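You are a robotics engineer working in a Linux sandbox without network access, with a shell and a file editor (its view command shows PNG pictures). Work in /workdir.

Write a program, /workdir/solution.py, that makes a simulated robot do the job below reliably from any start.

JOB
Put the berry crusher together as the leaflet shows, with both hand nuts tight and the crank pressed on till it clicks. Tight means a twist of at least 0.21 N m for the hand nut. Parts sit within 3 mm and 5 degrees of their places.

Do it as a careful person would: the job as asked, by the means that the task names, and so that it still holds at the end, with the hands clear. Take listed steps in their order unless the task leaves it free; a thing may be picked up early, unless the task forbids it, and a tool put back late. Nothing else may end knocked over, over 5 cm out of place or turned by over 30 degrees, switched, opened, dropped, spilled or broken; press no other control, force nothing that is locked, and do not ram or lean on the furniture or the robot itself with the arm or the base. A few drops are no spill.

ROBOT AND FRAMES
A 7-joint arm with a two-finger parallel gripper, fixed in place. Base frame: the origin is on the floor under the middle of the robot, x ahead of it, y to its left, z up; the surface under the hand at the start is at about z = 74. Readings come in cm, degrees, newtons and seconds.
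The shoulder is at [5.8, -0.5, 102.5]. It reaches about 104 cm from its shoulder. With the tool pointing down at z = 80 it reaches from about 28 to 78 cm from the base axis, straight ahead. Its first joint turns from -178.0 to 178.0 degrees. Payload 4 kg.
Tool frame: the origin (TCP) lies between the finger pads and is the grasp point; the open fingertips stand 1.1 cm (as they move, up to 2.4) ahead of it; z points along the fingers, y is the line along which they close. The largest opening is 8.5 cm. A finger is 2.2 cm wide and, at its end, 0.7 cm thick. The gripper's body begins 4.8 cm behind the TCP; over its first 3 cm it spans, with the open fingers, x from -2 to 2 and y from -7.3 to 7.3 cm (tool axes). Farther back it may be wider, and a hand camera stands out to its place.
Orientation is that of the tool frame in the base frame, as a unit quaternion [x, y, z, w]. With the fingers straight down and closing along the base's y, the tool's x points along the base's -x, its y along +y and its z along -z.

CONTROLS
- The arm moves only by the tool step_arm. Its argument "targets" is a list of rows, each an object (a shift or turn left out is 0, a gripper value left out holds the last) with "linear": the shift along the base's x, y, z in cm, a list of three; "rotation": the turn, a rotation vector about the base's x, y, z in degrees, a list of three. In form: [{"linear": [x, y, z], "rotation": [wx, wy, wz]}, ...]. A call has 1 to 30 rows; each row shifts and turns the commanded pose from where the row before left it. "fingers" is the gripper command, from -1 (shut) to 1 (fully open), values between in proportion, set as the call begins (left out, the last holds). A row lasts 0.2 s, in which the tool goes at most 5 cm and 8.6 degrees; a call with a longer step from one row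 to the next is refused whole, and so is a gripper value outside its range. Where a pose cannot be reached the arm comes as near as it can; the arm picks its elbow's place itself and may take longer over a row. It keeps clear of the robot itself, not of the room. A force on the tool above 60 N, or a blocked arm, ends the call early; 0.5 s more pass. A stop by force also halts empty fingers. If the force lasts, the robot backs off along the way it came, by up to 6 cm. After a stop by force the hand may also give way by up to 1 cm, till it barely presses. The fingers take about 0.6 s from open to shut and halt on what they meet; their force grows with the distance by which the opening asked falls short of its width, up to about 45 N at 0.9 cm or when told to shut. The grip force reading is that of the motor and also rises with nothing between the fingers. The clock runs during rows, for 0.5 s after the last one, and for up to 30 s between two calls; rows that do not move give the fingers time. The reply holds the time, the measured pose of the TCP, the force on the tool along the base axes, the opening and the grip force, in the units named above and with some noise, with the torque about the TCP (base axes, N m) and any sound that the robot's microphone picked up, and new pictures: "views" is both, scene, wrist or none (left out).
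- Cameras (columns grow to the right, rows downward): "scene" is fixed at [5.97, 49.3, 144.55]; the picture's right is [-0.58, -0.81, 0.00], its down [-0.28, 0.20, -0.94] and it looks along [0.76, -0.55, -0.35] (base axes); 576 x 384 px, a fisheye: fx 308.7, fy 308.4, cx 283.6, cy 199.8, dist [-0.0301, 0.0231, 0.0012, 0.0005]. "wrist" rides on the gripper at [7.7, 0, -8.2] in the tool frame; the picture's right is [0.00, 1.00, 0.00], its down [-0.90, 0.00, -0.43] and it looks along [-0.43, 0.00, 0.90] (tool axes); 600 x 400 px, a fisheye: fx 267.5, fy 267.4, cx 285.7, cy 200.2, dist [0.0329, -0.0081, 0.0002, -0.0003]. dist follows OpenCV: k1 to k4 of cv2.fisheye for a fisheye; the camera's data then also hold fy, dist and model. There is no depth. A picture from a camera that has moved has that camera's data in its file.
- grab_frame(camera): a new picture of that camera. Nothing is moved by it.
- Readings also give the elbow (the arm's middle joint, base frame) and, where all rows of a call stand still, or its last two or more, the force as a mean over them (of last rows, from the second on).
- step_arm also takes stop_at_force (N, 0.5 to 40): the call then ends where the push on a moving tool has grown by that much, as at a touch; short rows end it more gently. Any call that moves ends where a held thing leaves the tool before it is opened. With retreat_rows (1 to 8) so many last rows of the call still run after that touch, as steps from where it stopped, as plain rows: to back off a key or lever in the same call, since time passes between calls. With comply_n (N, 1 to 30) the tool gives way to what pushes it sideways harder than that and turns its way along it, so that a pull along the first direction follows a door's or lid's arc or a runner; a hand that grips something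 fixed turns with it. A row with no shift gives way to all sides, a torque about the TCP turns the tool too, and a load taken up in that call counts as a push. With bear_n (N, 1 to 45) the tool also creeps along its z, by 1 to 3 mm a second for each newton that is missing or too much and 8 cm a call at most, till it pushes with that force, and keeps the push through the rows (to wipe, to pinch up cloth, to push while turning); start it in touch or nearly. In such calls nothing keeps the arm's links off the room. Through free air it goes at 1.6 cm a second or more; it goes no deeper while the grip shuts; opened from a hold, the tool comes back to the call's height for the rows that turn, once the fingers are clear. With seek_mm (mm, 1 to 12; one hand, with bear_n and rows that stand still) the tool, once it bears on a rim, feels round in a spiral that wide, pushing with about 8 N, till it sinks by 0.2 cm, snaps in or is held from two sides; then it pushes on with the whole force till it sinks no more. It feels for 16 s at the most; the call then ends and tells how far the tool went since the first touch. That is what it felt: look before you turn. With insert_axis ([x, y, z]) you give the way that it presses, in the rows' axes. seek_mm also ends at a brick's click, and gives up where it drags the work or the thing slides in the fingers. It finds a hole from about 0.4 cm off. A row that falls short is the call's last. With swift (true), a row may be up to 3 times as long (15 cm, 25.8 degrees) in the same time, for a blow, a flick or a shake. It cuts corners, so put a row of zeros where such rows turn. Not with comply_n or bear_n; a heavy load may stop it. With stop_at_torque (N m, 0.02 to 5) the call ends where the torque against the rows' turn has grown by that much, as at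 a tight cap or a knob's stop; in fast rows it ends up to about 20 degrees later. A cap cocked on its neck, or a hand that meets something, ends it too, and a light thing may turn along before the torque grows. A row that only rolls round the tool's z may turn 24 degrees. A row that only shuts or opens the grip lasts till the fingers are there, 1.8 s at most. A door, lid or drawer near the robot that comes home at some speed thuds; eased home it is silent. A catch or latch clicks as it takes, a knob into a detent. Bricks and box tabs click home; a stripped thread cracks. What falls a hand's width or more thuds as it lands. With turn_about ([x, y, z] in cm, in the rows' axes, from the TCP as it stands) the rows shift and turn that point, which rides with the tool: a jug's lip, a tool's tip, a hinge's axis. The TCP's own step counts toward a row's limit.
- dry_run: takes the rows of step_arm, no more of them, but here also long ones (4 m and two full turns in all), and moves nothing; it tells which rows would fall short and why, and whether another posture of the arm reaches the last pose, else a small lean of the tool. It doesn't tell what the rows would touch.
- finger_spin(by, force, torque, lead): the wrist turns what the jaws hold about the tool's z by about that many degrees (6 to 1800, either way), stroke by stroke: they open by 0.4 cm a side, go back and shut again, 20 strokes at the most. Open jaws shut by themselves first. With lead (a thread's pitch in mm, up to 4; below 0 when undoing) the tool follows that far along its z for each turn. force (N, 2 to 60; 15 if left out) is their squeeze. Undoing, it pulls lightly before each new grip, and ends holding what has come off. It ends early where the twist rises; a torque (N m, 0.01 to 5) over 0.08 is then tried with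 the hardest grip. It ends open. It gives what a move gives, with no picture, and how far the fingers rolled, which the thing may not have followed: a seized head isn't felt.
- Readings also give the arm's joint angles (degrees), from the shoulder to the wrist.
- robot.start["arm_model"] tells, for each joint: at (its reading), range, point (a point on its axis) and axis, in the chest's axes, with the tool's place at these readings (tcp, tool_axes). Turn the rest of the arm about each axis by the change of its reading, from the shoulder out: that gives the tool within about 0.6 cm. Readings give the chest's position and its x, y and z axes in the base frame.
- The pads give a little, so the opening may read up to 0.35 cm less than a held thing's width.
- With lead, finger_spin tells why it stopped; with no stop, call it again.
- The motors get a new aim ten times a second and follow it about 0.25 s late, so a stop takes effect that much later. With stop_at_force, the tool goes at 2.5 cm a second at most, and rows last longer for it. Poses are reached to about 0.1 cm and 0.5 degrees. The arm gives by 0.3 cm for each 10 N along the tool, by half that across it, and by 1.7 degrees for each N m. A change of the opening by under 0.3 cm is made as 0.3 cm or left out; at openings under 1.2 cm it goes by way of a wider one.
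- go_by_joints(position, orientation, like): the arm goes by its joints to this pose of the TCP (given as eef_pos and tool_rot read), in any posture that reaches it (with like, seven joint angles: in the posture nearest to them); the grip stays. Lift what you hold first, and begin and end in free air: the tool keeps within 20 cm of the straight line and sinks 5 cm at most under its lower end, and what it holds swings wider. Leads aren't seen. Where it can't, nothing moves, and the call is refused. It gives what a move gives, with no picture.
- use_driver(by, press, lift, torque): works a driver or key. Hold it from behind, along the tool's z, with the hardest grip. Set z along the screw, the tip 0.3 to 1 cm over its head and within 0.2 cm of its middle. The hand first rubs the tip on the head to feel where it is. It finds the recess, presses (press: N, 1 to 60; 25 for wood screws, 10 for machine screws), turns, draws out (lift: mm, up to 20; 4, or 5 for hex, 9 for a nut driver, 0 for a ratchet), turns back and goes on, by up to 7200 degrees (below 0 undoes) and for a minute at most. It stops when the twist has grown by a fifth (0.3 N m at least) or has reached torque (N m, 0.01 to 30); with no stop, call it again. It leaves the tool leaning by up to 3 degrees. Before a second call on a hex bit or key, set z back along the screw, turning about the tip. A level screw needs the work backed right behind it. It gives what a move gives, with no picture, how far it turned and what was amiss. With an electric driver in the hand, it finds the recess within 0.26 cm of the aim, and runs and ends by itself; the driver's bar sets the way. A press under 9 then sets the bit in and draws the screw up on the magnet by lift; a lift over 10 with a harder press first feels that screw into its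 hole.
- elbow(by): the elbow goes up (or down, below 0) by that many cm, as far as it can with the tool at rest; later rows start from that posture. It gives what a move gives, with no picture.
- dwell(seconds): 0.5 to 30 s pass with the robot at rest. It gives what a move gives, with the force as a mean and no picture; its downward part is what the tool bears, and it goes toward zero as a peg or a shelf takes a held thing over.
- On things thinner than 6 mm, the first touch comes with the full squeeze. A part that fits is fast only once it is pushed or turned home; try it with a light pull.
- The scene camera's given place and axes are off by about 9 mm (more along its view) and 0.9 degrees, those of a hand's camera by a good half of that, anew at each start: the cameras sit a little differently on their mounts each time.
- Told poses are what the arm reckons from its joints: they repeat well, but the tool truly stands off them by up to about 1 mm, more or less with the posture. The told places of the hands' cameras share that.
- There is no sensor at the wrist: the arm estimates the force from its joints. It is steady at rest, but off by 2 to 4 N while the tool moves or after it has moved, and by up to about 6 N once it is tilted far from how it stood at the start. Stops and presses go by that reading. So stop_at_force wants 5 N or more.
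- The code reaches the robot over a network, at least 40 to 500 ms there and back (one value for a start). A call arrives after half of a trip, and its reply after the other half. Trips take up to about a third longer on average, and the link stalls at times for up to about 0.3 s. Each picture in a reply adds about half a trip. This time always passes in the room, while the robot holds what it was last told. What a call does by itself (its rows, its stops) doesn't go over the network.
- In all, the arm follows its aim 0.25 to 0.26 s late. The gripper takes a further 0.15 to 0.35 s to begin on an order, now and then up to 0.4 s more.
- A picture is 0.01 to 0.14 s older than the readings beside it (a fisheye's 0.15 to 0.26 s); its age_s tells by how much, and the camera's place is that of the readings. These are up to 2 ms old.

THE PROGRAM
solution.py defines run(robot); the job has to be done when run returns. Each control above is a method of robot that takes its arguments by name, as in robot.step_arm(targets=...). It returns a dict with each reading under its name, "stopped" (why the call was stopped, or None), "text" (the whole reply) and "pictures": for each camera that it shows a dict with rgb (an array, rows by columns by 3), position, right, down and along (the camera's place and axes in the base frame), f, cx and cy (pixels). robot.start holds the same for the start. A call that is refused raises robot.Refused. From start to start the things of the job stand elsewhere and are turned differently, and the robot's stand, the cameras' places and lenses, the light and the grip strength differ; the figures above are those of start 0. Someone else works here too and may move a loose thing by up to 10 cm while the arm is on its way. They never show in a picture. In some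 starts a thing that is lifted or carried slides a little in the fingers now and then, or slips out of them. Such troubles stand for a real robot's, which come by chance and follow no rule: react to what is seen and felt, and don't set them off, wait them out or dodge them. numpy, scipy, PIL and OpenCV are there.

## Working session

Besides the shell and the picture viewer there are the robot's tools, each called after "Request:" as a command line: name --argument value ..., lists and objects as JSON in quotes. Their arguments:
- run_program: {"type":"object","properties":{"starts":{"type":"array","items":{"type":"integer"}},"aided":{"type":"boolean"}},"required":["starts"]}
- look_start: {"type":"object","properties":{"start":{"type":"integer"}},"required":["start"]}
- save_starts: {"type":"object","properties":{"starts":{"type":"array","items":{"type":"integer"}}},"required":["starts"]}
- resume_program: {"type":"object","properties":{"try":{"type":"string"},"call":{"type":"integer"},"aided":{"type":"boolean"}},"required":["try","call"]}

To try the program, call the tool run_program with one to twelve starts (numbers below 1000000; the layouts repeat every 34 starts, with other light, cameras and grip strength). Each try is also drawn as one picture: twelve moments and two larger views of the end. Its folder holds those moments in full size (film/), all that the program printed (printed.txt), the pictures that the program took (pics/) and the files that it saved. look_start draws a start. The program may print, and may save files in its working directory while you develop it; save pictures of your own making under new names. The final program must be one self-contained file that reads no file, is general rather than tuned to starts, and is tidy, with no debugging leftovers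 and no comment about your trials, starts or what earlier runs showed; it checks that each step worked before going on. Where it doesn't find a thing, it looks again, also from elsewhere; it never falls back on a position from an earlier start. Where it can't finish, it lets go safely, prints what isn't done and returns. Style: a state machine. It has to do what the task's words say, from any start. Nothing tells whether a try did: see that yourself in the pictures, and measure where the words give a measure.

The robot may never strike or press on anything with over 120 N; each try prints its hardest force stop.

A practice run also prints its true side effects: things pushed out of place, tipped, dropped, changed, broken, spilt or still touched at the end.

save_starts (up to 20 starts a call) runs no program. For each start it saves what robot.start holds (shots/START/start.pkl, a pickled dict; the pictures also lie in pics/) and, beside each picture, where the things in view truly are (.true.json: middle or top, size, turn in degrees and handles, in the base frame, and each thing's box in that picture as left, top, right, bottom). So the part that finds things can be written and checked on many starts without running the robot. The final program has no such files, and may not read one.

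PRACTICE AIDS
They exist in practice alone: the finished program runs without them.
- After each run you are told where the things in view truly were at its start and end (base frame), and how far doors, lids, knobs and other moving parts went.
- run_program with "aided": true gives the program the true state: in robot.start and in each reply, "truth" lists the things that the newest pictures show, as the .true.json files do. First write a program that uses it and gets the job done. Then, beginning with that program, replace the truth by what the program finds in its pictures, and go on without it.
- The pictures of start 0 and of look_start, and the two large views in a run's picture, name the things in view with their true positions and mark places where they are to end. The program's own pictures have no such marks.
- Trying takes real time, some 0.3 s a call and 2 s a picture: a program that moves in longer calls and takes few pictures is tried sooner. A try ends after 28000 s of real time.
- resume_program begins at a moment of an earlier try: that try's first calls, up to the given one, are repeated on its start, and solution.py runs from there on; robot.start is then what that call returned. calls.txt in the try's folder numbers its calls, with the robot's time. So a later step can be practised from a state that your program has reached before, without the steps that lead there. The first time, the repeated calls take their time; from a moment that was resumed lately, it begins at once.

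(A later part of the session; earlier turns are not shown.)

```bash
cd /workdir && cat src/e_scene.py src/f_plan.py
```

```text
# ------------------------------------------------------- things on the table

class Thing:
    """A part or holder: its model, the colour and height that give it away, and its pose once found."""

    def __init__(self, name, model, colour, height, period=360):
        self.name, self.model, self.colour, self.height, self.period = name, model, colour, height, period
        self.pose, self.holder, self.in_holder, self.fitted = None, None, None, False
        self.last_seen = None

    def held_by(self, holder, T):
        self.holder, self.in_holder = holder, T
        return self

    @property
    def middle(self):
        return apply(self.pose, self.model.centre)


class Scene:
    """Everything that stands on the table, and the search for it in the pictures."""
    CELL = 0.5

    def __init__(self):
        self.frame = Thing('frame', frame_model(), 'green', 6)
        self.leaflet = Thing('leaflet', leaflet_model(), 'white', 0)
        cradle = Thing('cradle', cradle_model(), 'wood', 1.5)
        rest = Thing('crank rest', rest_model(), 'red', 8.8)
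        stand = Thing('board stand', stand_model(), 'wood', 2.4, 180)
        bearing, board, keeper, nut = bearing_model(), board_model(), keeper_model(), nut_model()
        self.things = [
            self.frame, self.leaflet, Thing('hopper', hopper_model(), 'red', 3.6, 180), cradle, rest, stand,
            Thing('idle roller', roller_model('black', 8.15), 'black', 3, 180).held_by(cradle, pose((-3.8, 0, 3.2))),
            Thing('drive roller', roller_model('steel', 10.15), 'steel', 3).held_by(cradle, pose((3.8, 0, 3.2))),
            Thing('crank', crank_model(), 'red', 1.3).held_by(rest, pose((0, 0, 8.3))),
            *(Thing('board', board, 'white', 0.4, 180).held_by(stand, pose((s * 2.21, 0, 0.8))) for s in SIGNS),
            *(Thing('bearing', bearing, 'brass', 1.8, 180) for _ in range(4)),
            *(Thing('nut', nut, 'black', 2.4, 72) for _ in range(2)),
            *(Thing('keeper', keeper, 'steel', 1.6, 180) for _ in range(2))]
        self.parts = [t for t in self.things if t not in (self.frame, self.leaflet, cradle, rest, stand)]
        self.cells = self.bare = self.top = None
        self.sights = weakref.WeakKeyDictionary()

    def named(self, name):
        return [t for t in self.things if t.name == name]

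    def members(self, holder):
        return [t for t in self.things if t.holder is holder]

    def missing(self):
        return [t for t in self.things[2:] if t.pose is None and t.holder is None]

    def loose(self):
        """What stands on the table by itself, and could be moved by someone."""
        return [t for t in self.things[2:] if t.pose is not None and t.holder is None and not t.fitted]

    def others(self, *but, near=None, within=30.0):
        """(model, pose) of all that is found, but for the things named."""
        return [(t.model, t.pose) for t in self.things if t.pose is not None and t not in but
                and (near is None or np.linalg.norm(t.middle - near) < within + t.model.radius)]

    def put(self, thing, T):
        thing.pose = T
        for member in self.members(thing):
            member.pose = None if T is None else T @ member.in_holder

    def whole_model(self, thing):
        """The thing with all that it holds."""
        members = [(m.model, m.in_holder) for m in self.members(thing)]
        return group_model((thing.model, np.eye(4)), *members) if members else thing.model

    def open_cells(self, view, others):
        """The cells of the table's grid that a view shows."""
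        points = self.cells.reshape(-1, 3) + Z
        known = self.sights.setdefault(view, {})
        if not known:
            index = np.flatnonzero(np.linalg.norm(points - view.camera[:3, 3], axis=1) < 60)
            known['all'] = index[view.shows(points[index])]
        index, hidden = known['all'], np.zeros(len(known['all']), bool)
        for model, T in others:
            if T.tobytes() not in known:
                known[T.tobytes()] = model.hides(apply(inv(T), points[index]), apply(inv(T), view.camera[:3, 3]), 0.3)
            hidden |= known[T.tobytes()]
        return index[~hidden]

    def heat(self, views, colour, height, others):
        """A map of the table: how much each spot, at that height, shows the colour in all views of it."""
        points = self.cells.reshape(-1, 3) + height * Z
        total, weight = np.zeros(len(points)), np.full(len(points), 0.05)
        for view in views:
            index = self.open_cells(view, others)
            if len(index):
                nearness = (30 / np.linalg.norm(points[index] - view.camera[:3, 3], axis=1)) ** 3
                total[index] += nearness * sample(view.colours[colour], view.project(points[index]))
                weight[index] += nearness
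        return (total / weight).reshape(self.cells.shape[:2]).astype(np.float32)

    def map_table(self, views):
        """Lay a grid round the frame, and mark where it shows bare table."""
        ticks = [np.arange(-half, half, self.CELL) for half in (45, 70)]
        local = np.stack([*np.meshgrid(*ticks, indexing='ij'), np.zeros((len(ticks[0]), len(ticks[1])))], axis=-1)
        self.cells = apply(self.frame.pose, local)
        self.bare = self.heat(views, 'table', 0, [(self.frame.model, self.frame.pose)])
        clear = cv2.morphologyEx((self.bare > 0.6).astype(np.uint8), cv2.MORPH_OPEN, np.ones((5, 5)))
        _, labels, stats, _ = cv2.connectedComponentsWithStats(clear)
        rows, columns = np.nonzero(labels == 1 + stats[1:, cv2.CC_STAT_AREA].argmax())
        self.top = np.zeros(self.bare.shape, bool)
        self.top[rows.min() + 3:rows.max() - 2, columns.min() + 6:columns.max() - 3] = True

    def on_map(self, image, points):
        local = apply(inv(self.frame.pose), points)[..., :2] - apply(inv(self.frame.pose), self.cells[0, 0])[:2]
        cell = np.clip(np.rint(local / self.CELL).astype(int), 0, np.array(image.shape) - 1)
        return image[cell[..., 0], cell[..., 1]]

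    def find_leaflet(self, views):
        """Its foot is the one long straight edge with bare table in front and at both ends."""
        along = np.linspace(-19.5, 19.5, 27)
        front = [(x, y, 0) for x in (-0.5, -2) for y in along]
        ends = [(x, s * y, 0) for x in (0.5, 1.5) for y in (22, 23.5) for s in SIGNS]
        sheet = [(x, y, 0) for x in (0.5, 2) for y in along]
        shifts = (level_grid(16, 0.5) + 22 * X) @ self.frame.pose[:3, :3].T
        best = (-np.inf, None)
        for yaw in range(-40, 41, 2):
            T = self.frame.pose @ pose(turn=yaw)
            score = sum(w * self.on_map(self.bare, apply(T, p) + shifts[:, None]).mean(axis=1)
                        for w, p in ((1, front), (0.5, ends), (-1.5, sheet)))
            best = max(best, (score.max(), nudged(T, np.r_[shifts[score.argmax()], 0, 0, 0])), key=lambda b: b[0])
        if best[0] > 0.5:
            self.leaflet.pose = refine(views, self.leaflet.model, best[1], ON_TABLE, self.others(self.leaflet))
            local = apply(inv(self.leaflet.pose), self.cells)
            self.top &= (local[..., 0] < -1.5) | (np.abs(local[..., 1]) > 23)

    def spots(self, views, thing, model, others, near=None):
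        """The likeliest places of a thing, going by its colour."""
        size = max(3, round(0.9 * min(np.ptp(model.vertices[:, :2], axis=0)) / self.CELL) | 1)
        heat = self.heat(views, thing.colour, thing.height, others) * self.top
        if near is not None:
            heat *= np.linalg.norm((self.cells - near)[..., :2], axis=2) < 15
        heat, found = smeared(heat, size) - smeared(heat, 3 * size), []
        while len(found) < 8 and heat.max() > max(0.03, 0.15 * found[0][1] if found else 0):
            found.append((self.cells[np.unravel_index(heat.argmax(), heat.shape)], heat.max()))
            heat[np.linalg.norm(self.cells - found[-1][0], axis=2) < max(2.5, 0.8 * model.radius)] = 0
        return [spot for spot, _ in found]

    def match(self, views, model, period, spot, others, stance):
        """The best fit of a model standing near a spot: (quality from 0 to 1, pose)."""
        probe = spot + (model.face_points[::len(model.face_points) // 30 + 1] - model.centre * [1, 1, 0])
        merit = [v.shows(probe, others).mean() ** 2 / np.linalg.norm(v.camera[:3, 3] - spot) for v in views]
        views = [views[k] for k in np.argsort(merit)[::-1][:3]]
        span = np.linalg.norm(np.ptp(model.vertices[:, :2], axis=0)) / 2
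        yaws = np.arange(0, period, min(15, math.degrees(0.7 / span)))
        starts = [pose(spot, yaw) @ stance for yaw in yaws]
        rough = search(views[:1], model, starts, level_grid(0.8 + 0.3 * span, 0.25 + 0.02 * span), others)
        best = (0.0, None)
        for _, T in search(views, model, [T for _, T in rough[:8]], level_grid(0.6, 0.2), others)[:2]:
            T = refine(views, model, T, ON_TABLE, others)
            inner = apply(T, model.face_points - 0.12 * model.face_normals)
            if any(other.contains(apply(inv(at), inner)).mean() > 0.1 for other, at in others):
                continue
            best = max(best, (quality(views, model, T, others), T), key=lambda b: b[0])
        return best

    def find(self, views, thing, near=None, fallen=False):
        """Search the views for one thing; a part that has fallen may lie on any side."""
        model = self.whole_model(thing)
        others = self.others(thing, *self.members(thing))
        stances = [lying(model, up) for up in SIDES.get(thing.name, [Z])] if fallen else [np.eye(4)]
        best = (FAIR_FIT, None)
        for spot in self.spots(views, thing, model, others, near):
            close = self.others(thing, *self.members(thing), near=spot, within=15)
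            for stance in stances:
                best = max(best, self.match(views, model, 360 if tilt_of(stance) > 1 else thing.period, spot, close,
                                            stance), key=lambda b: b[0])
            if best[0] > GOOD_FIT:
                break
        self.put(thing, best[1])
        return best[1] is not None

    def confirm(self, views, thing):
        """Fit a thing anew near its known pose. Gives False if the views don't show it there."""
        others = self.others(thing, near=thing.middle, within=10)
        T = refine(views, thing.model, thing.pose, ON_TABLE, others, reaches=(3, 2, 2))
        fit = quality(views, thing.model, T, others)
        if fit < GOOD_FIT:
            wider = search(views, thing.model, [thing.pose], level_grid(0.6, 0.1), others)[0][1]
            wider = refine(views, thing.model, wider, ON_TABLE, others)
            fit, T = max((fit, T), (quality(views, thing.model, wider, others) - 0.08, wider), key=lambda b: b[0])
        if fit > FAIR_FIT:
            thing.pose = T
        return fit > FAIR_FIT

    def seems_gone(self, view, thing):
        """Whether a view shows a thing's place well, and the thing isn't there."""
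        others = self.others(thing, near=thing.middle, within=10)
        edges, colour, share = agreement([view], thing.model, thing.pose, others)
        return share > 0.8 and edges < 0.3 and colour < 0.3

    def find_again(self, views, thing):
        """Follow a thing to where it has been moved, if the views show that."""
        known = thing.pose
        if not self.find(views, thing, thing.middle):
            self.put(thing, known)

    def forget(self, thing):
        if thing.pose is not None:
            thing.last_seen = thing.middle
        self.put(thing, None)


FAIR_FIT, GOOD_FIT = 0.5, 0.72
SIDES = {'bearing': (Z, -Z, X, Y), 'keeper': (Z, -Z, X), 'nut': (Z, -Z, (0.97, 0, 0.24)), 'board': (X,),
         'crank': ((1, 0, 0.05), (-1, 0, 0.05), (0, -0.93, 0.37)), 'hopper': (Z, -Z)}


def lying(model, up):
    """The pose of a model that lies on the table with that direction of its own pointing up."""
    R = Rotation.align_vectors([Z], [up])[0].as_matrix()
    return pose(-R @ model.centre * [1, 1, 0] - Z * (model.vertices @ R[2]).min(), R)
# ------------------------------------------------------------ grasp planning

# heading: of the tool's x in the part's axes; point: the middle of the pinch; depth: of the fingertips beyond it;
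# round_: the pinch may be rolled about the part's own axis; final: the part can be fitted with this grip.
Grip = collections.namedtuple('Grip', 'heading point depth width opening round_ final', defaults=(False, True))

GRIPS = {
    'bearing': (Grip(90, (0, 0, 2.3), 1.1, 2.0, 3.8), Grip(0, (0, 0, 2.0), 1.0, 3.1, 4.8, final=False)),
    'board': (Grip(90, (0, 0, 4.5), 1.0, 0.45, 2.2),),
    'idle roller': (Grip(90, (0, 0, 0), 0.5, 4.38, 5.8, True),),
    'drive roller': (Grip(90, (0, 0, 0), 0.5, 4.38, 5.8, True),),
    'keeper': (Grip(90, (0, 0, 1.45), 0.42, 1.8, 3.4),),
    'nut': (Grip(90, (0.09, 0, 2.0), 0.8, 2.57, 4.2),),
    'hopper': (Grip(0, (0, 0, 5.9), 1.2, 7.6, FULL_OPENING),),
    'crank': (Grip(90, (0, -0.1, 0), 0.42, 2.6, 4.2, True),)}
STANDING = ('bearing', 'keeper', 'nut', 'hopper')

# place: the part's pose in the frame's axes; way: the direction in which it goes in;
# entry: how far before its place it can first touch; short: how far before its place the fingers must let go.
Step = collections.namedtuple('Step', 'name place entry short way', defaults=(0.0, -Z))

STEPS = (
    *(Step('bearing', pose((sx * NOTCH_X, sy * WALL_Y, NOTCH_FLOOR), 90), 3.3) for sx, sy in CORNERS),
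    *(Step('board', pose((sx * GROOVE_X, 0, GROOVE_FLOOR)), 5.55) for sx in SIGNS),
    Step('idle roller', pose((NOTCH_X, 0, SHAFT_Z)), 3.8, 2.1),
    Step('drive roller', pose((-NOTCH_X, 0, SHAFT_Z)), 3.8, 2.1),
    *(Step('keeper', pose((0, sy * WALL_Y, 10.3), 90), 2.2) for sy in SIGNS),
    *(Step('nut', pose((0, sy * WALL_Y, 12.2)), 1.2) for sy in SIGNS),
    Step('hopper', pose((0, 0, WALL_TOP)), 3.1),
    Step('crank', pose((-NOTCH_X, -9.75, SHAFT_Z)), 1.8, way=Y))

# pick: the tool's pose on the table; in_hand: the part's pose in the tool frame; goal: where the part is to go.
Plan = collections.namedtuple('Plan', 'thing grip pick in_hand goal final')


def backed(T, way, distance):
    return pose(T[:3, 3] - way * distance, T[:3, :3])


def lean_of(tool):
    return 180 - tilt_of(tool)


def pinch(grip, flip, pitch, roll):
    """The tool's pose in a part's axes."""
    heading = grip.heading + flip
    R = rot(rot(Z * heading) @ X * roll) @ pointing_down((0, 0, 0), heading, pitch)[:3, :3]
    return pose(grip.point - R[:, 2] * (fingertip(grip.width) - grip.depth), R)


class Planner:
    """Chooses grasps that the arm reaches and that keep the hand clear of everything else."""
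    RELEASE = 0.8

    def __init__(self, kinematics, scene):
        self.kinematics, self.scene = kinematics, scene

    def clearance(self, tool, width, *but):
        """The gap between the hand and the nearest thing or the table."""
        points = apply(tool, hand_points(round(width, 1)))
        gap = points[:, 2].min() - self.scene.frame.pose[2, 3]
        for model, T in self.scene.others(*but):
            local = apply(inv(T), points)
            local = local[np.linalg.norm(local - model.centre, axis=1) < model.radius + 1.5]
            if len(local):
                gap = min(gap, model.depth(local).min())
        return gap

    def reaches(self, *poses):
        return all(self.kinematics.stretch(T) <= Kinematics.STRETCH for T in poses) \
            and self.kinematics.joints(poses[0]) is not None

    def can_pick(self, thing, grip, tool):
        """Gives the gap that is left round the hand, below zero where it can't be done."""
        if not self.reaches(tool, backed(tool, -Z, 4), backed(tool, tool[:3, 2], 6)):
            return -1.0
        near = backed(tool, tool[:3, 2], 6)
        way_in = (tool, backed(tool, tool[:3, 2], 2.5), near, backed(near, -Z, 7))
        return min(self.clearance(T, grip.opening, thing) for T in way_in)

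    def can_fit(self, thing, step, grip, in_hand, goal):
        way = self.scene.frame.pose[:3, :3] @ step.way
        tool = backed(goal @ inv(in_hand), way, step.short)
        if lean_of(tool) > (1 if thing.name == 'nut' else 33):
            return False
        hover = backed(tool, way, step.entry - step.short + 0.6)
        return self.reaches(tool, hover) and all(
            self.clearance(T, min(FULL_OPENING, grip.width + self.RELEASE), thing) > -0.02 for T in (tool, hover))

    def goals(self, thing, step):
        """The part's place, in each of the ways round that fit."""
        turns = range(0, 360, 18) if thing.name == 'nut' else range(0, 360, thing.period)
        return [self.scene.frame.pose @ step.place @ pose(turn=turn) for turn in turns]

    def grasps(self, thing):
        """All pinches that come from above, as (cost, grip, tool's pose, part's pose in the hand)."""
        found = []
        for grip in GRIPS[thing.name]:
            rolls = (0, 10, -10, 20, -20, 30, -30) if grip.round_ else (0, 7, -7, 14, -14)
            for spin, flip, pitch, roll in itertools.product(range(0, 360, 72 if thing.name == 'nut' else 360),
                                                             (0, 180), range(-180, 180, 6), rolls):
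                tool = thing.pose @ pose(turn=spin) @ pinch(grip, flip, pitch, roll)
                if lean_of(tool) < 56:
                    askew = 0 if grip.round_ else abs(roll)
                    awkward = askew or not -27 < pitch < 15
                    cost = lean_of(tool) + 3 * askew + 0.5 * max(0, pitch)
                    found.append((cost, grip._replace(final=False) if awkward and thing.name in STANDING else grip,
                                  tool, inv(pinch(grip, flip, pitch, roll if thing.name == 'crank' else 0))))
        return found

    def twist(self, tool):
        """How far the last joint stands from its middle."""
        return abs(wrap(yaw_of(tool) - self.kinematics.azimuth(tool[:3, 3])))

    def plan(self, thing, step):
        """The best grasp with which the part can be fitted, or else set down where it can be grasped anew."""
        options = []
        for cost, grip, tool, in_hand in self.grasps(thing):
            cost += 0.03 * self.twist(tool)
            options.append((cost + 60, grip, tool, in_hand, None))
            for goal in self.goals(thing, step) if grip.final else ():
                end = goal @ inv(in_hand)
                if lean_of(end) < (1 if thing.name == 'nut' else 33):
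                    options.append((cost + self.awkwardness(step, end), grip, tool, in_hand, goal))
        gaps, best = {}, (np.inf, None)
        for cost, grip, tool, in_hand, goal in sorted(options, key=lambda o: o[0]):
            if cost >= best[0]:
                break
            if id(tool) not in gaps:
                gaps[id(tool)] = self.can_pick(thing, grip, tool)
            cost += 40 * max(0.0, 0.7 - gaps[id(tool)])
            if gaps[id(tool)] < 0.1 or cost >= best[0]:
                continue
            if goal is None:
                spot = self.spot_for(thing, grip, in_hand)
                if spot is not None:
                    best = (cost, Plan(thing, grip, tool, in_hand, spot, False))
            elif self.can_fit(thing, step, grip, in_hand, goal):
                best = (cost, Plan(thing, grip, tool, in_hand, goal, True))
        return best

    def awkwardness(self, step, tool):
        if step.name == 'crank':
            wanted = self.scene.frame.pose @ pointing_down((0, 0, 0), -90, 12)
            return 1.5 * apart(wanted, pose(turn=tool[:3, :3]))[1]
        return lean_of(tool) + 0.1 * self.twist(tool)

    def spot_for(self, thing, grip, in_hand):
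        """A pose on bare table, upright and in easy reach, at which the part can be set down from this grasp."""
        scene = self.scene
        if thing.name not in STANDING:
            return None
        room = cv2.distanceTransform((scene.bare > 0.5).astype(np.uint8), cv2.DIST_L2, 5) * scene.CELL
        for other in scene.things:
            if other.pose is not None and other is not thing and other is not scene.leaflet:
                room = np.minimum(room, np.linalg.norm((scene.cells - other.middle)[..., :2], axis=2)
                                  - other.model.radius)
        radius = np.linalg.norm((scene.cells - self.kinematics.shoulder)[..., :2], axis=2)
        cost = np.linalg.norm(scene.cells - thing.middle, axis=2) - 4 * np.minimum(room, thing.model.radius + 5)
        cost[(room < thing.model.radius + 1) | (radius < 40) | (radius > 66)] = np.inf
        for _ in range(6):
            spot = scene.cells[np.unravel_index(cost.argmin(), cost.shape)]
            if not np.isfinite(cost.min()):
                break
            goals = [pose(spot, self.kinematics.azimuth(spot) + yaw) for yaw in range(0, 360, 30)]
            for goal in sorted(goals, key=lambda g: self.twist(g @ inv(in_hand))):
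                tool = goal @ inv(in_hand)
                if lean_of(tool) < 56 and self.can_pick(thing, grip, tool) > 0.1:
                    return goal
            cost[np.linalg.norm(scene.cells - spot, axis=2) < 4] = np.inf
        return None
```

```bash
cd /workdir && cat src/g_task.py
```

```text
# --------------------------------------------------------- the state machine

class GiveUp(Exception):
    """The job can't be finished."""


class Assembly:
    """Each state is a method that gives the next state."""
    TRAVEL, NUT_TORQUE = 22.0, 0.35
    TURNS = (-55, 0, 55)
    CALIBRATION_VIEWS = ((-100, 10), (-40, -15), (15, 8), (100, 10), (60, -20))
    SURVEY_VIEWS = ((6, -14), (4, -38), (-16, -40), (-18, 0), (-16, 30), (4, 34), (6, 12))

    def __init__(self, robot):
        self.arm, self.scene = Arm(robot), Scene()
        self.kinematics, self.rig = self.arm.kinematics, self.arm.rig
        self.planner = Planner(self.kinematics, self.scene)
        self.views = [View(self.rig, robot.start['pictures']['wrist'], self.arm.width)]
        self.to_do = list(STEPS)
        self.plan = self.lost = self.trouble = None
        self.gripped = self.first_fit = self.in_hand = self.frame_here = None
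        self.felt_home, self.tries = False, collections.Counter()

    def run(self):
        state = self.find_frame
        while state:
            try:
                state = state()
            except Dropped:
                state = self.dropped
            except (Blocked, self.arm.robot.Refused):
                state = self.back_off
            except GiveUp as why:
                state = self.finish if self.trouble or not self.arm.held_width else self.set_aside
                self.trouble = self.trouble or str(why)

    # ---- helpers

    @property
    def step(self):
        return self.to_do[0]

    @property
    def thing(self):
        return self.plan.thing

    @property
    def table_z(self):
        return self.rig.table_z

    def count(self, what, limit):
        """Count an attempt at something within the present step."""
        self.tries[len(self.to_do), what] += 1
        if self.tries[len(self.to_do), what] > limit:
            raise GiveUp(f'{what} did not work in {limit} tries')
        return self.tries[len(self.to_do), what]

    def travel(self, T, height=None, **options):
        """Go to a pose over the top of everything, and take a picture there."""
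        fitted_top = max([apply(t.pose, t.model.vertices)[:, 2].max() for t in self.scene.things if t.fitted] + [0])
        height = max(self.table_z + self.TRAVEL, fitted_top + 8.5) if height is None else height
        self.arm.raise_elbow()
        return self.arm.move(*self.kinematics.route(self.arm.aim, T, height), look=True, **options)

    def aimed_at(self, point, heading, pitch, distance):
        """The tool's pose at which the camera looks at a point from that far."""
        turned = pointing_down((0, 0, 0), heading, pitch)
        camera = turned @ self.rig.camera
        return self.kinematics.leaned_to_reach(pose(point - camera[:3, 2] * distance - camera[:3, 3], turned[:3, :3]))

    def look_over(self, point, heading, height=31.0):
        """A picture from high above a point, or from as near to that as the arm comes."""
        radius = np.clip(self.kinematics.radius(point), 34, 62)
        position = self.kinematics.shoulder + rot(Z * self.kinematics.azimuth(point)) @ X * radius
        T = pointing_down([*position[:2], self.table_z + height], heading, -14)
        return self.travel(self.kinematics.leaned_to_reach(T))

    def green_spot(self, view):
        patches = [p for p, _ in colour_patches(view, 'green', self.table_z + 6, 20)
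                   if 25 < self.kinematics.radius(p) < 85]
        if not patches:
            return None
        points = view.on_level(np.argwhere(view.colours['green'] > 0.5)[:, ::-1], self.table_z + 6)
        points = points[np.linalg.norm(points - patches[0], axis=1) < 22]
        return np.r_[np.percentile(points, [3, 97], axis=0).mean(axis=0)[:2], self.table_z]

    # ---- getting to know the table

    def find_frame(self):
        attempt = self.count('finding the frame', 7)
        spot = self.green_spot(self.views[-1])
        if spot is None:
            spot = self.kinematics.shoulder + rot(Z * 40 * (attempt // 2) * (-1) ** attempt) @ X * 52
        azimuth = self.kinematics.azimuth(spot)
        position = self.kinematics.shoulder + rot(Z * azimuth) @ X * np.clip(self.kinematics.radius(spot) - 6, 38, 52)
        T = pointing_down([*position[:2], self.table_z + 32], azimuth, -12)
        self.arm.call('go_by_joints', position=T[:3, 3].tolist(), like=self.kinematics.joints(T).tolist(),
                      orientation=Rotation.from_matrix(T[:3, :3]).as_quat().tolist())
        view = self.arm.look()
        self.views.append(view)
        spot = self.green_spot(view)
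        if spot is None:
            return self.find_frame
        self.rig.table_colour = view.table
        find_pads(self.views)
        frame = self.scene.frame
        starts = [pose(spot, azimuth + yaw) for yaw in range(-60, 61, 3)]
        T = search([view], frame.model, starts, level_grid(4, 0.4))[0][1]
        T = refine([view], frame.model, T, (2, 2, 1, 0.1, 0.1, 10), reaches=(6, 5, 4, 3, 2))
        if agreement([view], frame.model, T)[0] < 0.65:
            return self.find_frame
        frame.pose, self.views = T, [view]
        return self.calibrate_camera

    def calibrate_camera(self):
        frame = self.scene.frame
        for heading, pitch in self.CALIBRATION_VIEWS:
            T = self.aimed_at(apply(frame.pose, (0, 0, 11.5)), yaw_of(frame.pose) + heading, pitch, 22.5)
            self.views.append(self.travel(T, height=0))
        frame.pose = calibrate(self.views, frame.model, frame.pose)
        self.rig.table_z = frame.pose[2, 3]
        return self.survey if agreement(self.views, frame.model, frame.pose)[0] > 0.65 else self.find_frame

    def sweep(self, turn):
        """Pictures of the whole table."""
        frame = self.scene.frame.pose
        return [self.look_over(apply(frame, (x, y, 0)), yaw_of(frame) + turn) for x, y in self.SURVEY_VIEWS]

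    def survey(self):
        """Find everything on the table; while something is missing, look again with the hand turned."""
        scene, attempt = self.scene, self.count('surveying the table', 6)
        self.views += self.sweep(self.TURNS[attempt % 3])
        scene.map_table(self.views)
        scene.find_leaflet(self.views)
        for thing in scene.missing():
            scene.find(self.views, thing)
        return self.survey if scene.missing() and attempt < 3 else self.choose

    def look_for(self):
        """Search for a lost thing round where it was last seen, then all over the table."""
        thing, scene = self.lost, self.scene
        attempt = self.count(f'finding the {thing.name}', 9)
        near, turn = thing.last_seen if attempt % 4 else None, self.TURNS[attempt % 3]
        if near is None:
            views = self.sweep(turn)
        else:
            views = [self.look_over(near, self.kinematics.azimuth(near) + turn + side, self.TRAVEL + 3)
                     for side in (-60, 60)]
        holder = thing.holder
        if holder and scene.find(views, holder, near) and scene.confirm(views, thing):
            return self.choose
        if scene.find(views, thing, near, fallen=thing in scene.parts):
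            thing.holder = None
            return self.choose
        return self.look_for

    # ---- taking a part

    def choose(self):
        if self.trouble or not self.to_do:
            return self.finish
        self.count(f'fitting the {self.step.name}', 12)
        loose = [t for t in self.scene.named(self.step.name) if not t.fitted]
        plans = [self.planner.plan(t, self.step) for t in loose if t.pose is not None]
        self.plan = min(plans, key=lambda p: p[0], default=(0, None))[1]
        if self.plan:
            return self.inspect
        self.count(f'finding a grasp of the {self.step.name}', 3)
        return self.lose(min(loose, key=lambda t: t.pose is not None))

    def lose(self, thing):
        self.scene.forget(thing)
        self.lost = thing
        return self.look_for

    def inspect(self):
        """Look at the part from above and from near, since it or a neighbour may have been moved."""
        arm, scene, thing, views = self.arm, self.scene, self.thing, []
        for from_above in (True, False):
            pick, before = self.plan.pick, thing.pose
            near = backed(pick, pick[:3, 2], 6)
            if from_above:
                above = pose([*near[:2, 3], max(near[2, 3], self.table_z + self.TRAVEL)], near[:3, :3])
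                view = self.travel(self.kinematics.leaned_to_reach(above), opening=self.plan.grip.opening)
                moved = [t for t in scene.loose() if t is not thing and scene.seems_gone(view, t)
                         and np.linalg.norm(t.middle - thing.middle) < t.model.radius + 18]
                for other in moved:
                    scene.find_again([view], other)
                if moved and self.planner.can_pick(thing, self.plan.grip, pick) < 0.1:
                    return self.choose
            else:
                view = arm.move(near, look=True)
            if not scene.confirm([view], thing):
                return self.lose(thing)
            self.plan = self.plan._replace(pick=thing.pose @ inv(before) @ pick)
        return self.grasp

    def grasp(self):
        arm, plan, thing = self.arm, self.plan, self.thing
        arm.move(backed(plan.pick, plan.pick[:3, 2], 3.5), pace=1.0)
        arm.follow([plan.pick], pace=0.5, stop_at_force=10)
        if apart(arm.tool, plan.pick)[0] > 0.3:
            return self.withdraw
        view = arm.look(opening=0)
        if not -0.45 < arm.width - plan.grip.width < (0.25 if plan.final else 0.7):
            return self.withdraw
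        T = view.tool @ plan.in_hand
        T[2, 3] = thing.pose[2, 3]
        others = self.scene.others(thing)
        T = refine([view], thing.model, T, (0.15, 0.15, 0.005, 0.15, 0.15, 0.3), others)
        self.in_hand = self.gripped = inv(view.tool) @ T
        self.first_fit = self.fit_in_hand(view, self.gripped, others)
        arm.held_width, thing.holder = arm.width, None
        if plan.final and apart(thing.pose, plan.goal)[0] < self.step.entry + 1:
            return self.insert
        arm.move(backed(arm.aim, -Z, 3.5), pace=1.0)
        return self.carry

    def withdraw(self):
        """The grasp went wrong: leave the part and look for it anew."""
        self.arm.open(self.plan.grip.opening)
        self.arm.move(backed(self.arm.tool, self.arm.tool[:3, 2], 6), pace=1.3)
        return self.lose(self.thing)

    def fit_in_hand(self, view, guess, others=()):
        """The part's pose in the tool frame; between the pads it can slide and turn only in their plane."""
        spread = (0.3, 0.02, 0.3, 0.2, 5, 0.2)
        return inv(view.tool) @ refine([view], self.thing.model, view.tool @ guess, spread, others,
                                       axes=view.tool[:3, :3])

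    def measure_hold(self, view):
        """Follow a slide of the part since it was grasped. Gives whether there was one."""
        model, tool = self.thing.model, view.tool
        fit = self.fit_in_hand(view, self.first_fit)
        merit = quality([view], model, tool @ fit)
        if merit < GOOD_FIT or apart(fit, self.first_fit)[0] > 0.15:
            starts = [tool @ pose(turn=rot(Y * angle)) @ self.first_fit for angle in range(-45, 46, 3)]
            shifts = level_grid(2.0, 0.1)[:, [0, 2, 1]] @ tool[:3, :3].T
            for _, T in search([view], model, starts, shifts)[:4]:
                other = self.fit_in_hand(view, inv(tool) @ T)
                merit, fit = max((merit, fit), (quality([view], model, tool @ other) - 0.03, other), key=lambda b: b[0])
        change = fit @ inv(self.first_fit)
        middle = apply(self.gripped, model.centre)
        across = np.cross(apply(change, middle) - middle, unit(middle - self.rig.camera[:3, 3]))
        slid = merit > FAIR_FIT and (np.linalg.norm(across) > 0.08 or np.linalg.norm(rotvec(change)) > 2.5)
        self.in_hand = change @ self.gripped if slid else self.gripped
        return slid

    def dropped(self):
        self.thing.pose = self.arm.tool @ self.in_hand
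        if self.plan.final and apart(self.thing.pose, self.plan.goal)[0] < self.step.entry + 1:
            return self.release
        self.arm.open(FULL_OPENING / 2)
        return self.finish if self.trouble else self.lose(self.thing)

    def back_off(self):
        """A move went wrong: rise, and take up the step anew."""
        self.count('moving freely', 4)
        self.arm.follow([backed(self.arm.tool, -Z, 4)], pace=1.0, stop_at_force=25)
        if self.arm.held_width:
            return self.carry
        return self.find_frame if self.scene.cells is None else self.choose

    # ---- fitting it

    @property
    def way(self):
        return self.scene.frame.pose[:3, :3] @ self.step.way if self.plan.final else -Z

    def tool_at(self, distance):
        """The tool's pose at which the part is that far before its place."""
        goal = self.frame_here @ inv(self.scene.frame.pose) @ self.plan.goal
        return backed(goal @ inv(self.in_hand), self.way, distance)

    def left_to_go(self):
        return (self.tool_at(0) - self.arm.tool)[:3, 3] @ self.way

    def tool_at_mouth(self):
        return self.tool_at(self.step.entry + 0.45 if self.plan.final else 1.2)

    def tool_hovering(self):
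        return backed(self.tool_at_mouth(), -Z, 1.3 if self.way[2] < -0.5 else 3.0)

    def carry(self):
        self.frame_here = self.scene.frame.pose
        self.travel(self.tool_hovering())
        return self.align

    def align(self):
        """Measure the part in the hand and the frame under it, and bring the part to the mouth of its place."""
        frame, view, before = self.scene.frame, self.arm.view, self.in_hand
        slid = self.measure_hold(view)
        if not self.plan.final:
            self.arm.move(self.tool_at_mouth(), pace=0.6)
            return self.set_down
        if slid and not self.planner.can_fit(self.thing, self.step, self.plan.grip, self.in_hand, self.plan.goal) \
                and self.thing.name in STANDING:
            return self.set_aside
        if (apart(before, self.in_hand) > (0.5, 4)).any():
            self.count('holding the part still', 8)
            self.arm.move(self.tool_hovering(), pace=0.6, look=True)
            return self.align
        others = [(t.model, t.pose) for t in self.scene.things if t.fitted]
        self.frame_here = refine([view], frame.model, frame.pose, (0.1, 0.1, 0.03, 0.001, 0.001, 0.2),
                                 others + [(self.thing.model, view.tool @ self.in_hand)])
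        self.arm.move(self.tool_at_mouth(), pace=0.6)
        return self.insert

    def insert(self):
        """Push the part in: a nut as far as its thread, the crank as far as its catch."""
        arm, step = self.arm, self.step
        goal, enough, force = {'nut': (0.3, 0.95, 6), 'crank': (0.5, 1.2, 16)}.get(
            step.name, (step.short or -0.2, step.short + 0.2, 16))
        for attempt, pace in enumerate((0.15 if step.name in ('nut', 'crank') else 0.3, 0.12, 0.15)):
            if attempt == 2:
                arm.feel_in(self.way)
            arm.follow([backed(arm.aim, self.way, goal - self.left_to_go()) if attempt == 2 else self.tool_at(goal)],
                       pace=pace, stop_at_force=force)
            if self.left_to_go() < enough:
                return {'nut': self.tighten, 'crank': self.press}.get(step.name, self.release)
        return self.unjam

    def unjam(self):
        """Draw the part back to measure anew; every other time, grasp it anew too."""
        out = backed(self.arm.tool, self.way, self.step.entry + 0.45 - self.left_to_go())
        self.arm.move(out, self.tool_hovering(), pace=0.6, look=True)
        return self.align if self.count(f'getting the {self.step.name} in', 6) % 2 else self.set_aside

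    def set_aside(self):
        """Carry the part to a free spot, or back to where it was taken from."""
        spot = self.planner.spot_for(self.thing, self.plan.grip, self.in_hand)
        self.plan = self.plan._replace(goal=self.thing.pose if spot is None else spot, final=False)
        return self.carry

    def set_down(self):
        self.arm.follow([self.tool_at(-0.3)], pace=0.2, stop_at_force=7)
        return self.release

    def tighten(self):
        """Spin the nut down its stud until the twist has risen."""
        arm = self.arm
        self.count('tightening the nut', 9)
        arm.held_width = None
        reply = arm.call('finger_spin', by=720, force=15, torque=self.NUT_TORQUE, lead=1.25)
        if arm.width < self.plan.grip.width:
            return self.release
        if 'torque asked' in (reply['stopped'] or ''):
            self.felt_home = self.left_to_go() < 0.35
            return self.release if self.felt_home else self.unscrew
        stud = (self.frame_here @ self.step.place)[:2, 3]
        arm.move(pose([*stud, max(arm.tool[2, 3], self.tool_at(0)[2, 3])], arm.aim[:3, :3]), pace=0.2)
        return self.tighten

    def unscrew(self):
        """The nut has bound before its seat: take it off again."""
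        self.arm.call('finger_spin', by=-1800, force=30, lead=-1.25)
        self.arm.held_width = self.plan.grip.width
        self.arm.look(opening=0)
        return self.unjam

    def press(self):
        """Press the crank on until it clicks."""
        arm = self.arm
        arm.heard, start = '', backed(arm.aim, self.way, -self.left_to_go())
        for overshoot in (1.2, 2.2, 3.2):
            arm.follow([backed(start, self.way, -overshoot)], pace=0.15, stop_at_force=40)
            self.felt_home = 'snap' in arm.heard or 'click' in arm.heard
            if self.felt_home:
                arm.move(arm.tool, pace=0.4)
                return self.release
        return self.unjam

    def release(self):
        arm = self.arm
        self.thing.pose = self.plan.goal
        arm.open(min(FULL_OPENING, max(arm.width, self.plan.grip.width + Planner.RELEASE)))
        arm.move(backed(arm.tool, arm.tool[:3, 2], 5), pace=1.3, look=True)
        return self.verify if self.plan.final else self.choose

    def verify(self):
        """See that the part sits in its place. If it stands proud it is pushed again, if it is gone it is sought."""
        thing, view = self.thing, self.arm.view
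        others = self.scene.others(thing, near=thing.middle, within=5)
        starts = [self.plan.goal @ pose(turn=turn) for turn in (range(-36, 36, 6) if thing.name == 'nut' else [0])]
        shifts = -np.arange(-0.2, self.step.entry + 0.5, 0.05)[:, None] * self.way
        T = search([view], thing.model, starts, shifts, others)[0][1]
        T = refine([view], thing.model, T, (0.05, 0.05, 0.05, 2, 2, 2), others)
        proud, merit = (self.plan.goal - T)[:3, 3] @ self.way, quality([view], thing.model, T, others)
        self.seen = (T, proud, merit)
        if self.felt_home or (merit > 0.4 and proud < 0.3 and thing.name not in ('nut', 'crank')):
            thing.fitted, self.felt_home = True, False
            self.to_do.pop(0)
            return self.choose
        if merit < 0.4:
            return self.lose(thing)
        self.count(f'pushing the {thing.name} home', 3)
        thing.pose, self.plan = T, self.plan._replace(pick=T @ inv(self.plan.in_hand))
        self.arm.open(self.plan.grip.opening)
        return self.grasp

    def finish(self):
        with contextlib.suppress(Blocked, Dropped, self.arm.robot.Refused):
            self.arm.open(max(self.arm.width, min(FULL_OPENING, self.arm.width + 1)))
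            clear = self.arm.tool
            clear[2, 3] = max(clear[2, 3], self.table_z + 32)
            self.arm.move(*self.kinematics.route(self.arm.aim, self.kinematics.leaned_to_reach(clear), 0))
        if self.to_do:
            print(f'Stopped: {self.trouble}. Not fitted:', ', '.join(step.name for step in self.to_do))
        else:
            print('The berry crusher is put together.')


def run(robot):
    Assembly(robot).run()
```

```bash
cd /workdir && cat dev/t_log.py dev/harness.py dev/lg dev/show.py; cat dev/resume.txt; ls runs
```

```text
# ===== development logging (not part of the final program)
import pickle,time,traceback
np.set_printoptions(suppress=True,precision=2,linewidth=200)
STOP_AFTER=None; LOG=[]; VERBOSE=True; LINES=[]; CALLS=[]
def say(*a): LINES.append(' '.join(str(x) for x in a))
def d6(A,B):
    "B relative to A, in A's axes"
    D=inv(A)@B; return '%s %s'%(D[:3,3].round(2),rotvec(D).round(1))
class Spy:
    def __init__(s,robot): s._r=robot; s.start=robot.start; s.Refused=robot.Refused; s.n=0; s.job=None
    def __getattr__(s,name):
        def f(**k):
            try: r=getattr(s._r,name)(**k)
            except s.Refused as e: say('    REFUSED',name,str(e)[:300]); raise
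            s.n+=1; j=s.job
            CALLS.append((s.n,name,k,{a:b for a,b in r.items() if a not in('pictures','truth')}))
            extra={a:round(b,2) if isinstance(b,float) else b for a,b in k.items() if a not in('targets','position','orientation','like')}
            if r.get('stopped') or name not in ('step_arm','elbow','go_by_joints') or any(a in k for a in('stop_at_force','bear_n','comply_n','fingers','stop_at_torque')) or name!='elbow' and any(w in r['text'] for w in('heard','sound','thud','click','reach')):
                say('    #%d'%s.n,name,extra,len(k.get('targets',[])),'z %.2f'%r['eef_pos'][2],'F',r.get('mean force',r['wrist_force']),'Tz',r['wrist_torque'][2],'w',r['width'],'g',r['grip_force'],'|',(r.get('stopped') or '')[:45],' / '.join(l for l in r['text'].splitlines() if not l.startswith(('t:','eef_pos','tool_rot','wrist_','width','grip_force','joint angles','elbow:','chest','mean force','joints allow','stopped in')))[:300])
            if 'wrist' in (r.get('pictures') or {}) and j is not None:
                LOG.append(dict(n=s.n,state=j.state_name,pic=r['pictures']['wrist'],width=r['width'],truth=r.get('truth'),step=len(j.to_do),in_hand=j.in_hand,thing=None if j.plan is None else j.scene.things.index(j.plan.thing),poses=[t.pose for t in j.scene.things],fitted=[t.fitted for t in j.scene.things]))
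            return r
        return f
def _wrap(name):
    f=getattr(Assembly,name)
    def g(self,*a,**k):
        self.state_name=name; t0=time.process_time(); n0=self.arm.robot.n
        if name=='choose' and STOP_AFTER is not None and len(STEPS)-len(self.to_do)>=STOP_AFTER: return None
        say('>',name,'#%d t=%.0f'%(n0,self.arm.reply['t']),self.to_do[0].name if self.to_do else '')
        if name in ODD: EVENTS.append('%s#%d(%s)'%(name,n0,self.to_do[0].name if self.to_do else ''))
        SNAPS.append((n0,name,snapshot(self)))
        if name in HOOKS:
            out=HOOKS[name](self)
            if out: return out
        out=f(self,*a,**k); F=self.scene.frame.pose
        if name=='calibrate_camera': say('  frame',F[:3,3],round(yaw_of(F),2),'mount',d6(self.rig.told,self.rig.camera))
        if name=='survey': say('  missing',[t.name for t in self.scene.missing()],'leaflet',self.scene.leaflet.pose is not None)
        if name=='choose' and self.plan and self.to_do: p=self.plan; say('  at',p.thing.middle,'final',p.final,'lean %.0f/%.0f'%(lean_of(p.pick),lean_of(p.goal@inv(p.in_hand))),'cpu %.1f'%(time.process_time()-t0))
        if name=='grasp' and self.arm.held_width: G=self.plan.in_hand; H=self.gripped; say('  gripped',(H-G)[:3,3],rotvec(H[:3,:3]@G[:3,:3].T).round(1),'w',self.arm.held_width)
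        if name=='inspect' and self.thing.pose is not None: say('  q %.2f'%quality([self.arm.view],self.thing.model,self.thing.pose,self.scene.others(self.thing)),self.thing.middle,round(yaw_of(self.thing.pose),1))
        if name=='look_for': t=self.lost; say('  found',None if t.pose is None else (t.middle,round(tilt_of(t.pose))),'last',t.last_seen,'cpu %.1f'%(time.process_time()-t0))
        if name=='align' and self.plan.final: say('  frame_here',d6(F,self.frame_here),'off',d6(self.tool_at_mouth(),self.arm.tool))
        if name in('insert','set_down','tighten','press'): say('  left %.2f'%self.left_to_go(),'off',d6(self.tool_at(0),self.arm.tool))
        if name=='verify': say('  seen',d6(self.plan.goal,self.seen[0]),'proud %.2f merit %.2f'%self.seen[1:])
        return out
    g.__name__=name; setattr(Assembly,name,g)
ODD=('look_for','withdraw','dropped','back_off','unjam','set_aside','unscrew'); EVENTS=[]; HOOKS={}
for _n,_f in list(vars(Assembly).items()):
    if callable(_f) and _f.__code__.co_argcount==1 and _n not in('run','left_to_go','tool_hovering','tool_at_mouth'): _wrap(_n)
_mh=Assembly.measure_hold
def _measure(self,view):
    ok=_mh(self,view); G=self.gripped; H=self.in_hand; c=self.thing.model.centre
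    say('  hold slid',ok,apply(H,c)-apply(G,c),rotvec(H[:3,:3]@G[:3,:3].T).round(1),np.array(agreement([view],self.thing.model,view.tool@H)))
    if ok: EVENTS.append('slid#%d(%s %.2f %.0f)'%(self.arm.robot.n,self.thing.name,np.linalg.norm(apply(H,c)-apply(G,c)),apart(H,G)[1]))
    return ok
Assembly.measure_hold=_measure
SNAPS=[]
def snapshot(j):
    sc=j.scene; ix=lambda t: None if t is None else sc.things.index(t)
    plain={k:v for k,v in vars(j).items() if k not in('arm','scene','kinematics','rig','planner','views','to_do','plan','tries','lost')}
    return dict(plain=plain,left=len(j.to_do),tries=dict(j.tries),plan=None if j.plan is None else (ix(j.plan.thing),tuple(j.plan.grip),*j.plan[2:]),lost=ix(j.lost),held=j.arm.held_width,
        things=[({k:v for k,v in vars(t).items() if k not in('holder','model')},ix(t.holder)) for t in sc.things],maps=(sc.cells,sc.bare,sc.top),
        rig=dict(vars(j.rig)),correction=j.arm.correction,commanded=j.arm.commanded,heard=j.arm.heard,pic=len(LOG)-1)
def restore(j,s,d):
    sc=j.scene; vars(j).update(s['plain']); j.to_do=list(STEPS[len(STEPS)-s['left']:]); j.tries=collections.Counter(s['tries'])
    for t,(v,h) in zip(sc.things,s['things']): vars(t).update(v); t.holder=None if h is None else sc.things[h]
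    if s['plan']: j.plan=Plan(sc.things[s['plan'][0]],Grip(*s['plan'][1]),*s['plan'][2:])
    j.arm.held_width=s.get('held'); j.lost=None if s.get('lost') is None else sc.things[s['lost']]
    sc.cells,sc.bare,sc.top=s['maps']; vars(j.rig).update(s['rig']); j.arm.correction=s['correction']; j.arm.commanded=s['commanded']; j.arm.heard=s['heard']
    LOG[:]=d['log'][:s['pic']+1]; j.arm.view=View(j.rig,LOG[-1]['pic'],LOG[-1]['width'])
    j.views=[View(j.rig,e['pic'],e['width']) for e in LOG if e['state'] in('find_frame','calibrate_camera','survey')]
def run(robot):
    import glob
    spy=Spy(robot); state=None; first=robot.start
    if robot.start['t']>0:
        head,*code=open('/workdir/dev/resume.txt').read().splitlines(); run_,n,*want=head.split(); d=pickle.load(open(glob.glob(f'/workdir/runs/{run_}*/log.pkl')[0],'rb'))
        spy.start=first=d['start']; job=Assembly(spy); n0,state,snap=[x for x in d['snaps'] if x[0]==int(n) and (not want or x[1]==want[0])][0]
        restore(job,snap,d); job.arm._note(dict(robot.start,pictures={})); spy.n=n0; SNAPS[:]=[x for x in d['snaps'] if x[0]<n0]; CALLS[:]=d['calls'][:n0]
        if len(want)>1: state=want[1]
        job.first_state=getattr(job,state); exec('\n'.join(code),globals(),dict(job=job))
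    else: job=Assembly(spy)
    spy.job=job; job.state_name='start'
    try:
        if state: job.find_frame_,job.find_frame=job.find_frame,vars(job).pop('first_state')
        job.run()
    except Exception as e:
        say(traceback.format_exc()[-900:]); print('FAILED',repr(e)); SNAPS.append((spy.n,'end',snapshot(job)))
        try: job.arm.look()
        except Exception: pass
    print('left',len(job.to_do),'cpu %.0f'%time.process_time(),*EVENTS)
    open('log.txt','w').write('\n'.join(LINES)+'\n')
    for x in SNAPS:
        for k in('find_frame','find_frame_'): x[2]['plain'].pop(k,None)
    pickle.dump(dict(log=LOG,calls=CALLS,snaps=SNAPS,start=dict(first),camera=job.rig.camera,told=job.rig.told,F=job.scene.frame.pose,colour=job.rig.table_colour),open('log.pkl','wb'))
import sys; _argv=sys.argv; sys.argv=sys.argv[:1]
exec(open('/workdir/dev/show.py').read()); sys.argv=_argv
_src=open('/workdir/dev/t_log.py').read()
def d6(A,B):
    D=inv(A)@B; return '%s %s'%(D[:3,3].round(2),rotvec(D).round(1))
LOG=[]
exec(_src[_src.index('def restore'):_src.index('def run(robot)')])
class Stub:
    class Refused(Exception): pass
_cache={}
def jobs(run,*states):
    """yields (n, job, d) at each entry of those states"""
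    if run not in _cache:
        d=pickle.load(open(f'/workdir/runs/{run}/log.pkl','rb')); r=Stub(); r.start=d['start']; _cache[run]=d,Assembly(r)
    d,job=_cache[run]
    for i,(n,st,snap) in enumerate(d['snaps']):
        if st in states:
            restore(job,snap,d); job.next=[s for _,s,_ in d['snaps'][i+1:i+6] if not s.startswith('tool_')]; job.pic=snap['pic']
            job.pics=lambda k: View(job.rig,d['log'][snap['pic']+k]['pic'],d['log'][snap['pic']+k]['width'])
            job.snap_after=d['snaps'][i+1][2] if i+1<len(d['snaps']) else None
            yield n,job,d
RUNS=[os.path.basename(p[:-8]) for p in sorted(glob.glob('/workdir/runs/*/log.pkl')) if p>='/workdir/runs/014' and '015' not in p] if (os:=__import__('os')) else []
#!/bin/bash
# lg RUN FROM TO: log between calls, condensed
python3 - "$@" <<'P'
import sys,re,glob
run=sys.argv[1]; a=int(sys.argv[2]) if len(sys.argv)>2 else 0; b=int(sys.argv[3]) if len(sys.argv)>3 else 10**6
n=0
for l in open(glob.glob(f'/workdir/runs/{run}/log.txt')[0]):
    l=l.rstrip(); m=re.search(r'#(\d+)',l)
    if m: n=int(m.group(1))
    if not a<=n<=b: continue
    if re.match(r'> (carry|release|verify|grasp|inspect|align|insert|tool_hovering|tool_at_mouth) ',l): continue
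    if re.search(r"'fingers': (-?0\.\d+|1.0)\} .*\|\s*$",l) or re.search(r"stop_at_force': 10\} .*\|\s*$",l): continue
    l=l.replace("'views': 'none', ",'').replace("'views': 'wrist', ",'').replace('step_arm ','').replace("'",'').replace('stop_at_force','saf').replace('the force on the tool chan','force')
    print(re.sub(r' +',' ',l)[:330])
P
"""show.py RUN n1 n2 ... [-z]: pictures of calls with overlays"""
exec(open('/workdir/dev/lib.py').read())
def load_log(run):
    d=pickle.load(open(glob.glob(f'/workdir/runs/{run}/log.pkl')[0],'rb'))
    rig=Rig.__new__(Rig); rig.told=d['told']; rig.camera=d['camera'].copy(); rig.table_z=d['F'][2,3]; rig.table_colour=d['colour']
    for e in d['log']: e['view']=View(rig,e['pic'],e['width'])
    return d,{e['n']:e for e in d['log']}
def scene_at(e):
    sc=Scene()
    for t,T,f in zip(sc.things,e['poses'],e['fitted']): t.pose=T; t.fitted=f
    return sc
if __name__=='__main__' and len(sys.argv)>1:
    d,L=load_log(sys.argv[1]); ns=[a for a in sys.argv[2:] if not a.startswith('-') or a[1:].isdigit()]; ims=[]; lab=[]
    for a in ns:
        n=list(L)[int(a)] if a.startswith('-') else min(L,key=lambda k:abs(k-int(a)))
        e=L[n]; v=e['view']; sc=scene_at(e); items=[]
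        if '-o' in sys.argv and e['thing'] is not None:
            t=sc.things[e['thing']]; T=v.tool@e['in_hand'] if e['in_hand'] is not None and e['state'] in('align','carry','insert','press','unjam','tool_hovering','tool_at_mouth') else t.pose
            if T is not None: items=[(t.model,T)]
        if '-z' in sys.argv: ims.append(overlay(v,items,2)[200:750,250:950])
        else: ims.append(overlay(v,items))
        lab.append('%d %s'%(n,e['state']))
    mont(ims,min(len(ims),2 if '-z' in sys.argv and len(ims)<5 else 3),labels=lab)
014_start9 137 choose
job.to_do.pop(0)
002_start1
004_start2
005_start2
006_start9
007_start9
008_start9
009_start0
009_start11
009_start2
009_start6
010_start2
011_start2
012_start2
012_start9
013_start9
014_start2
014_start9
015_start9
016_start1
016_start13
016_start23
016_start5
```

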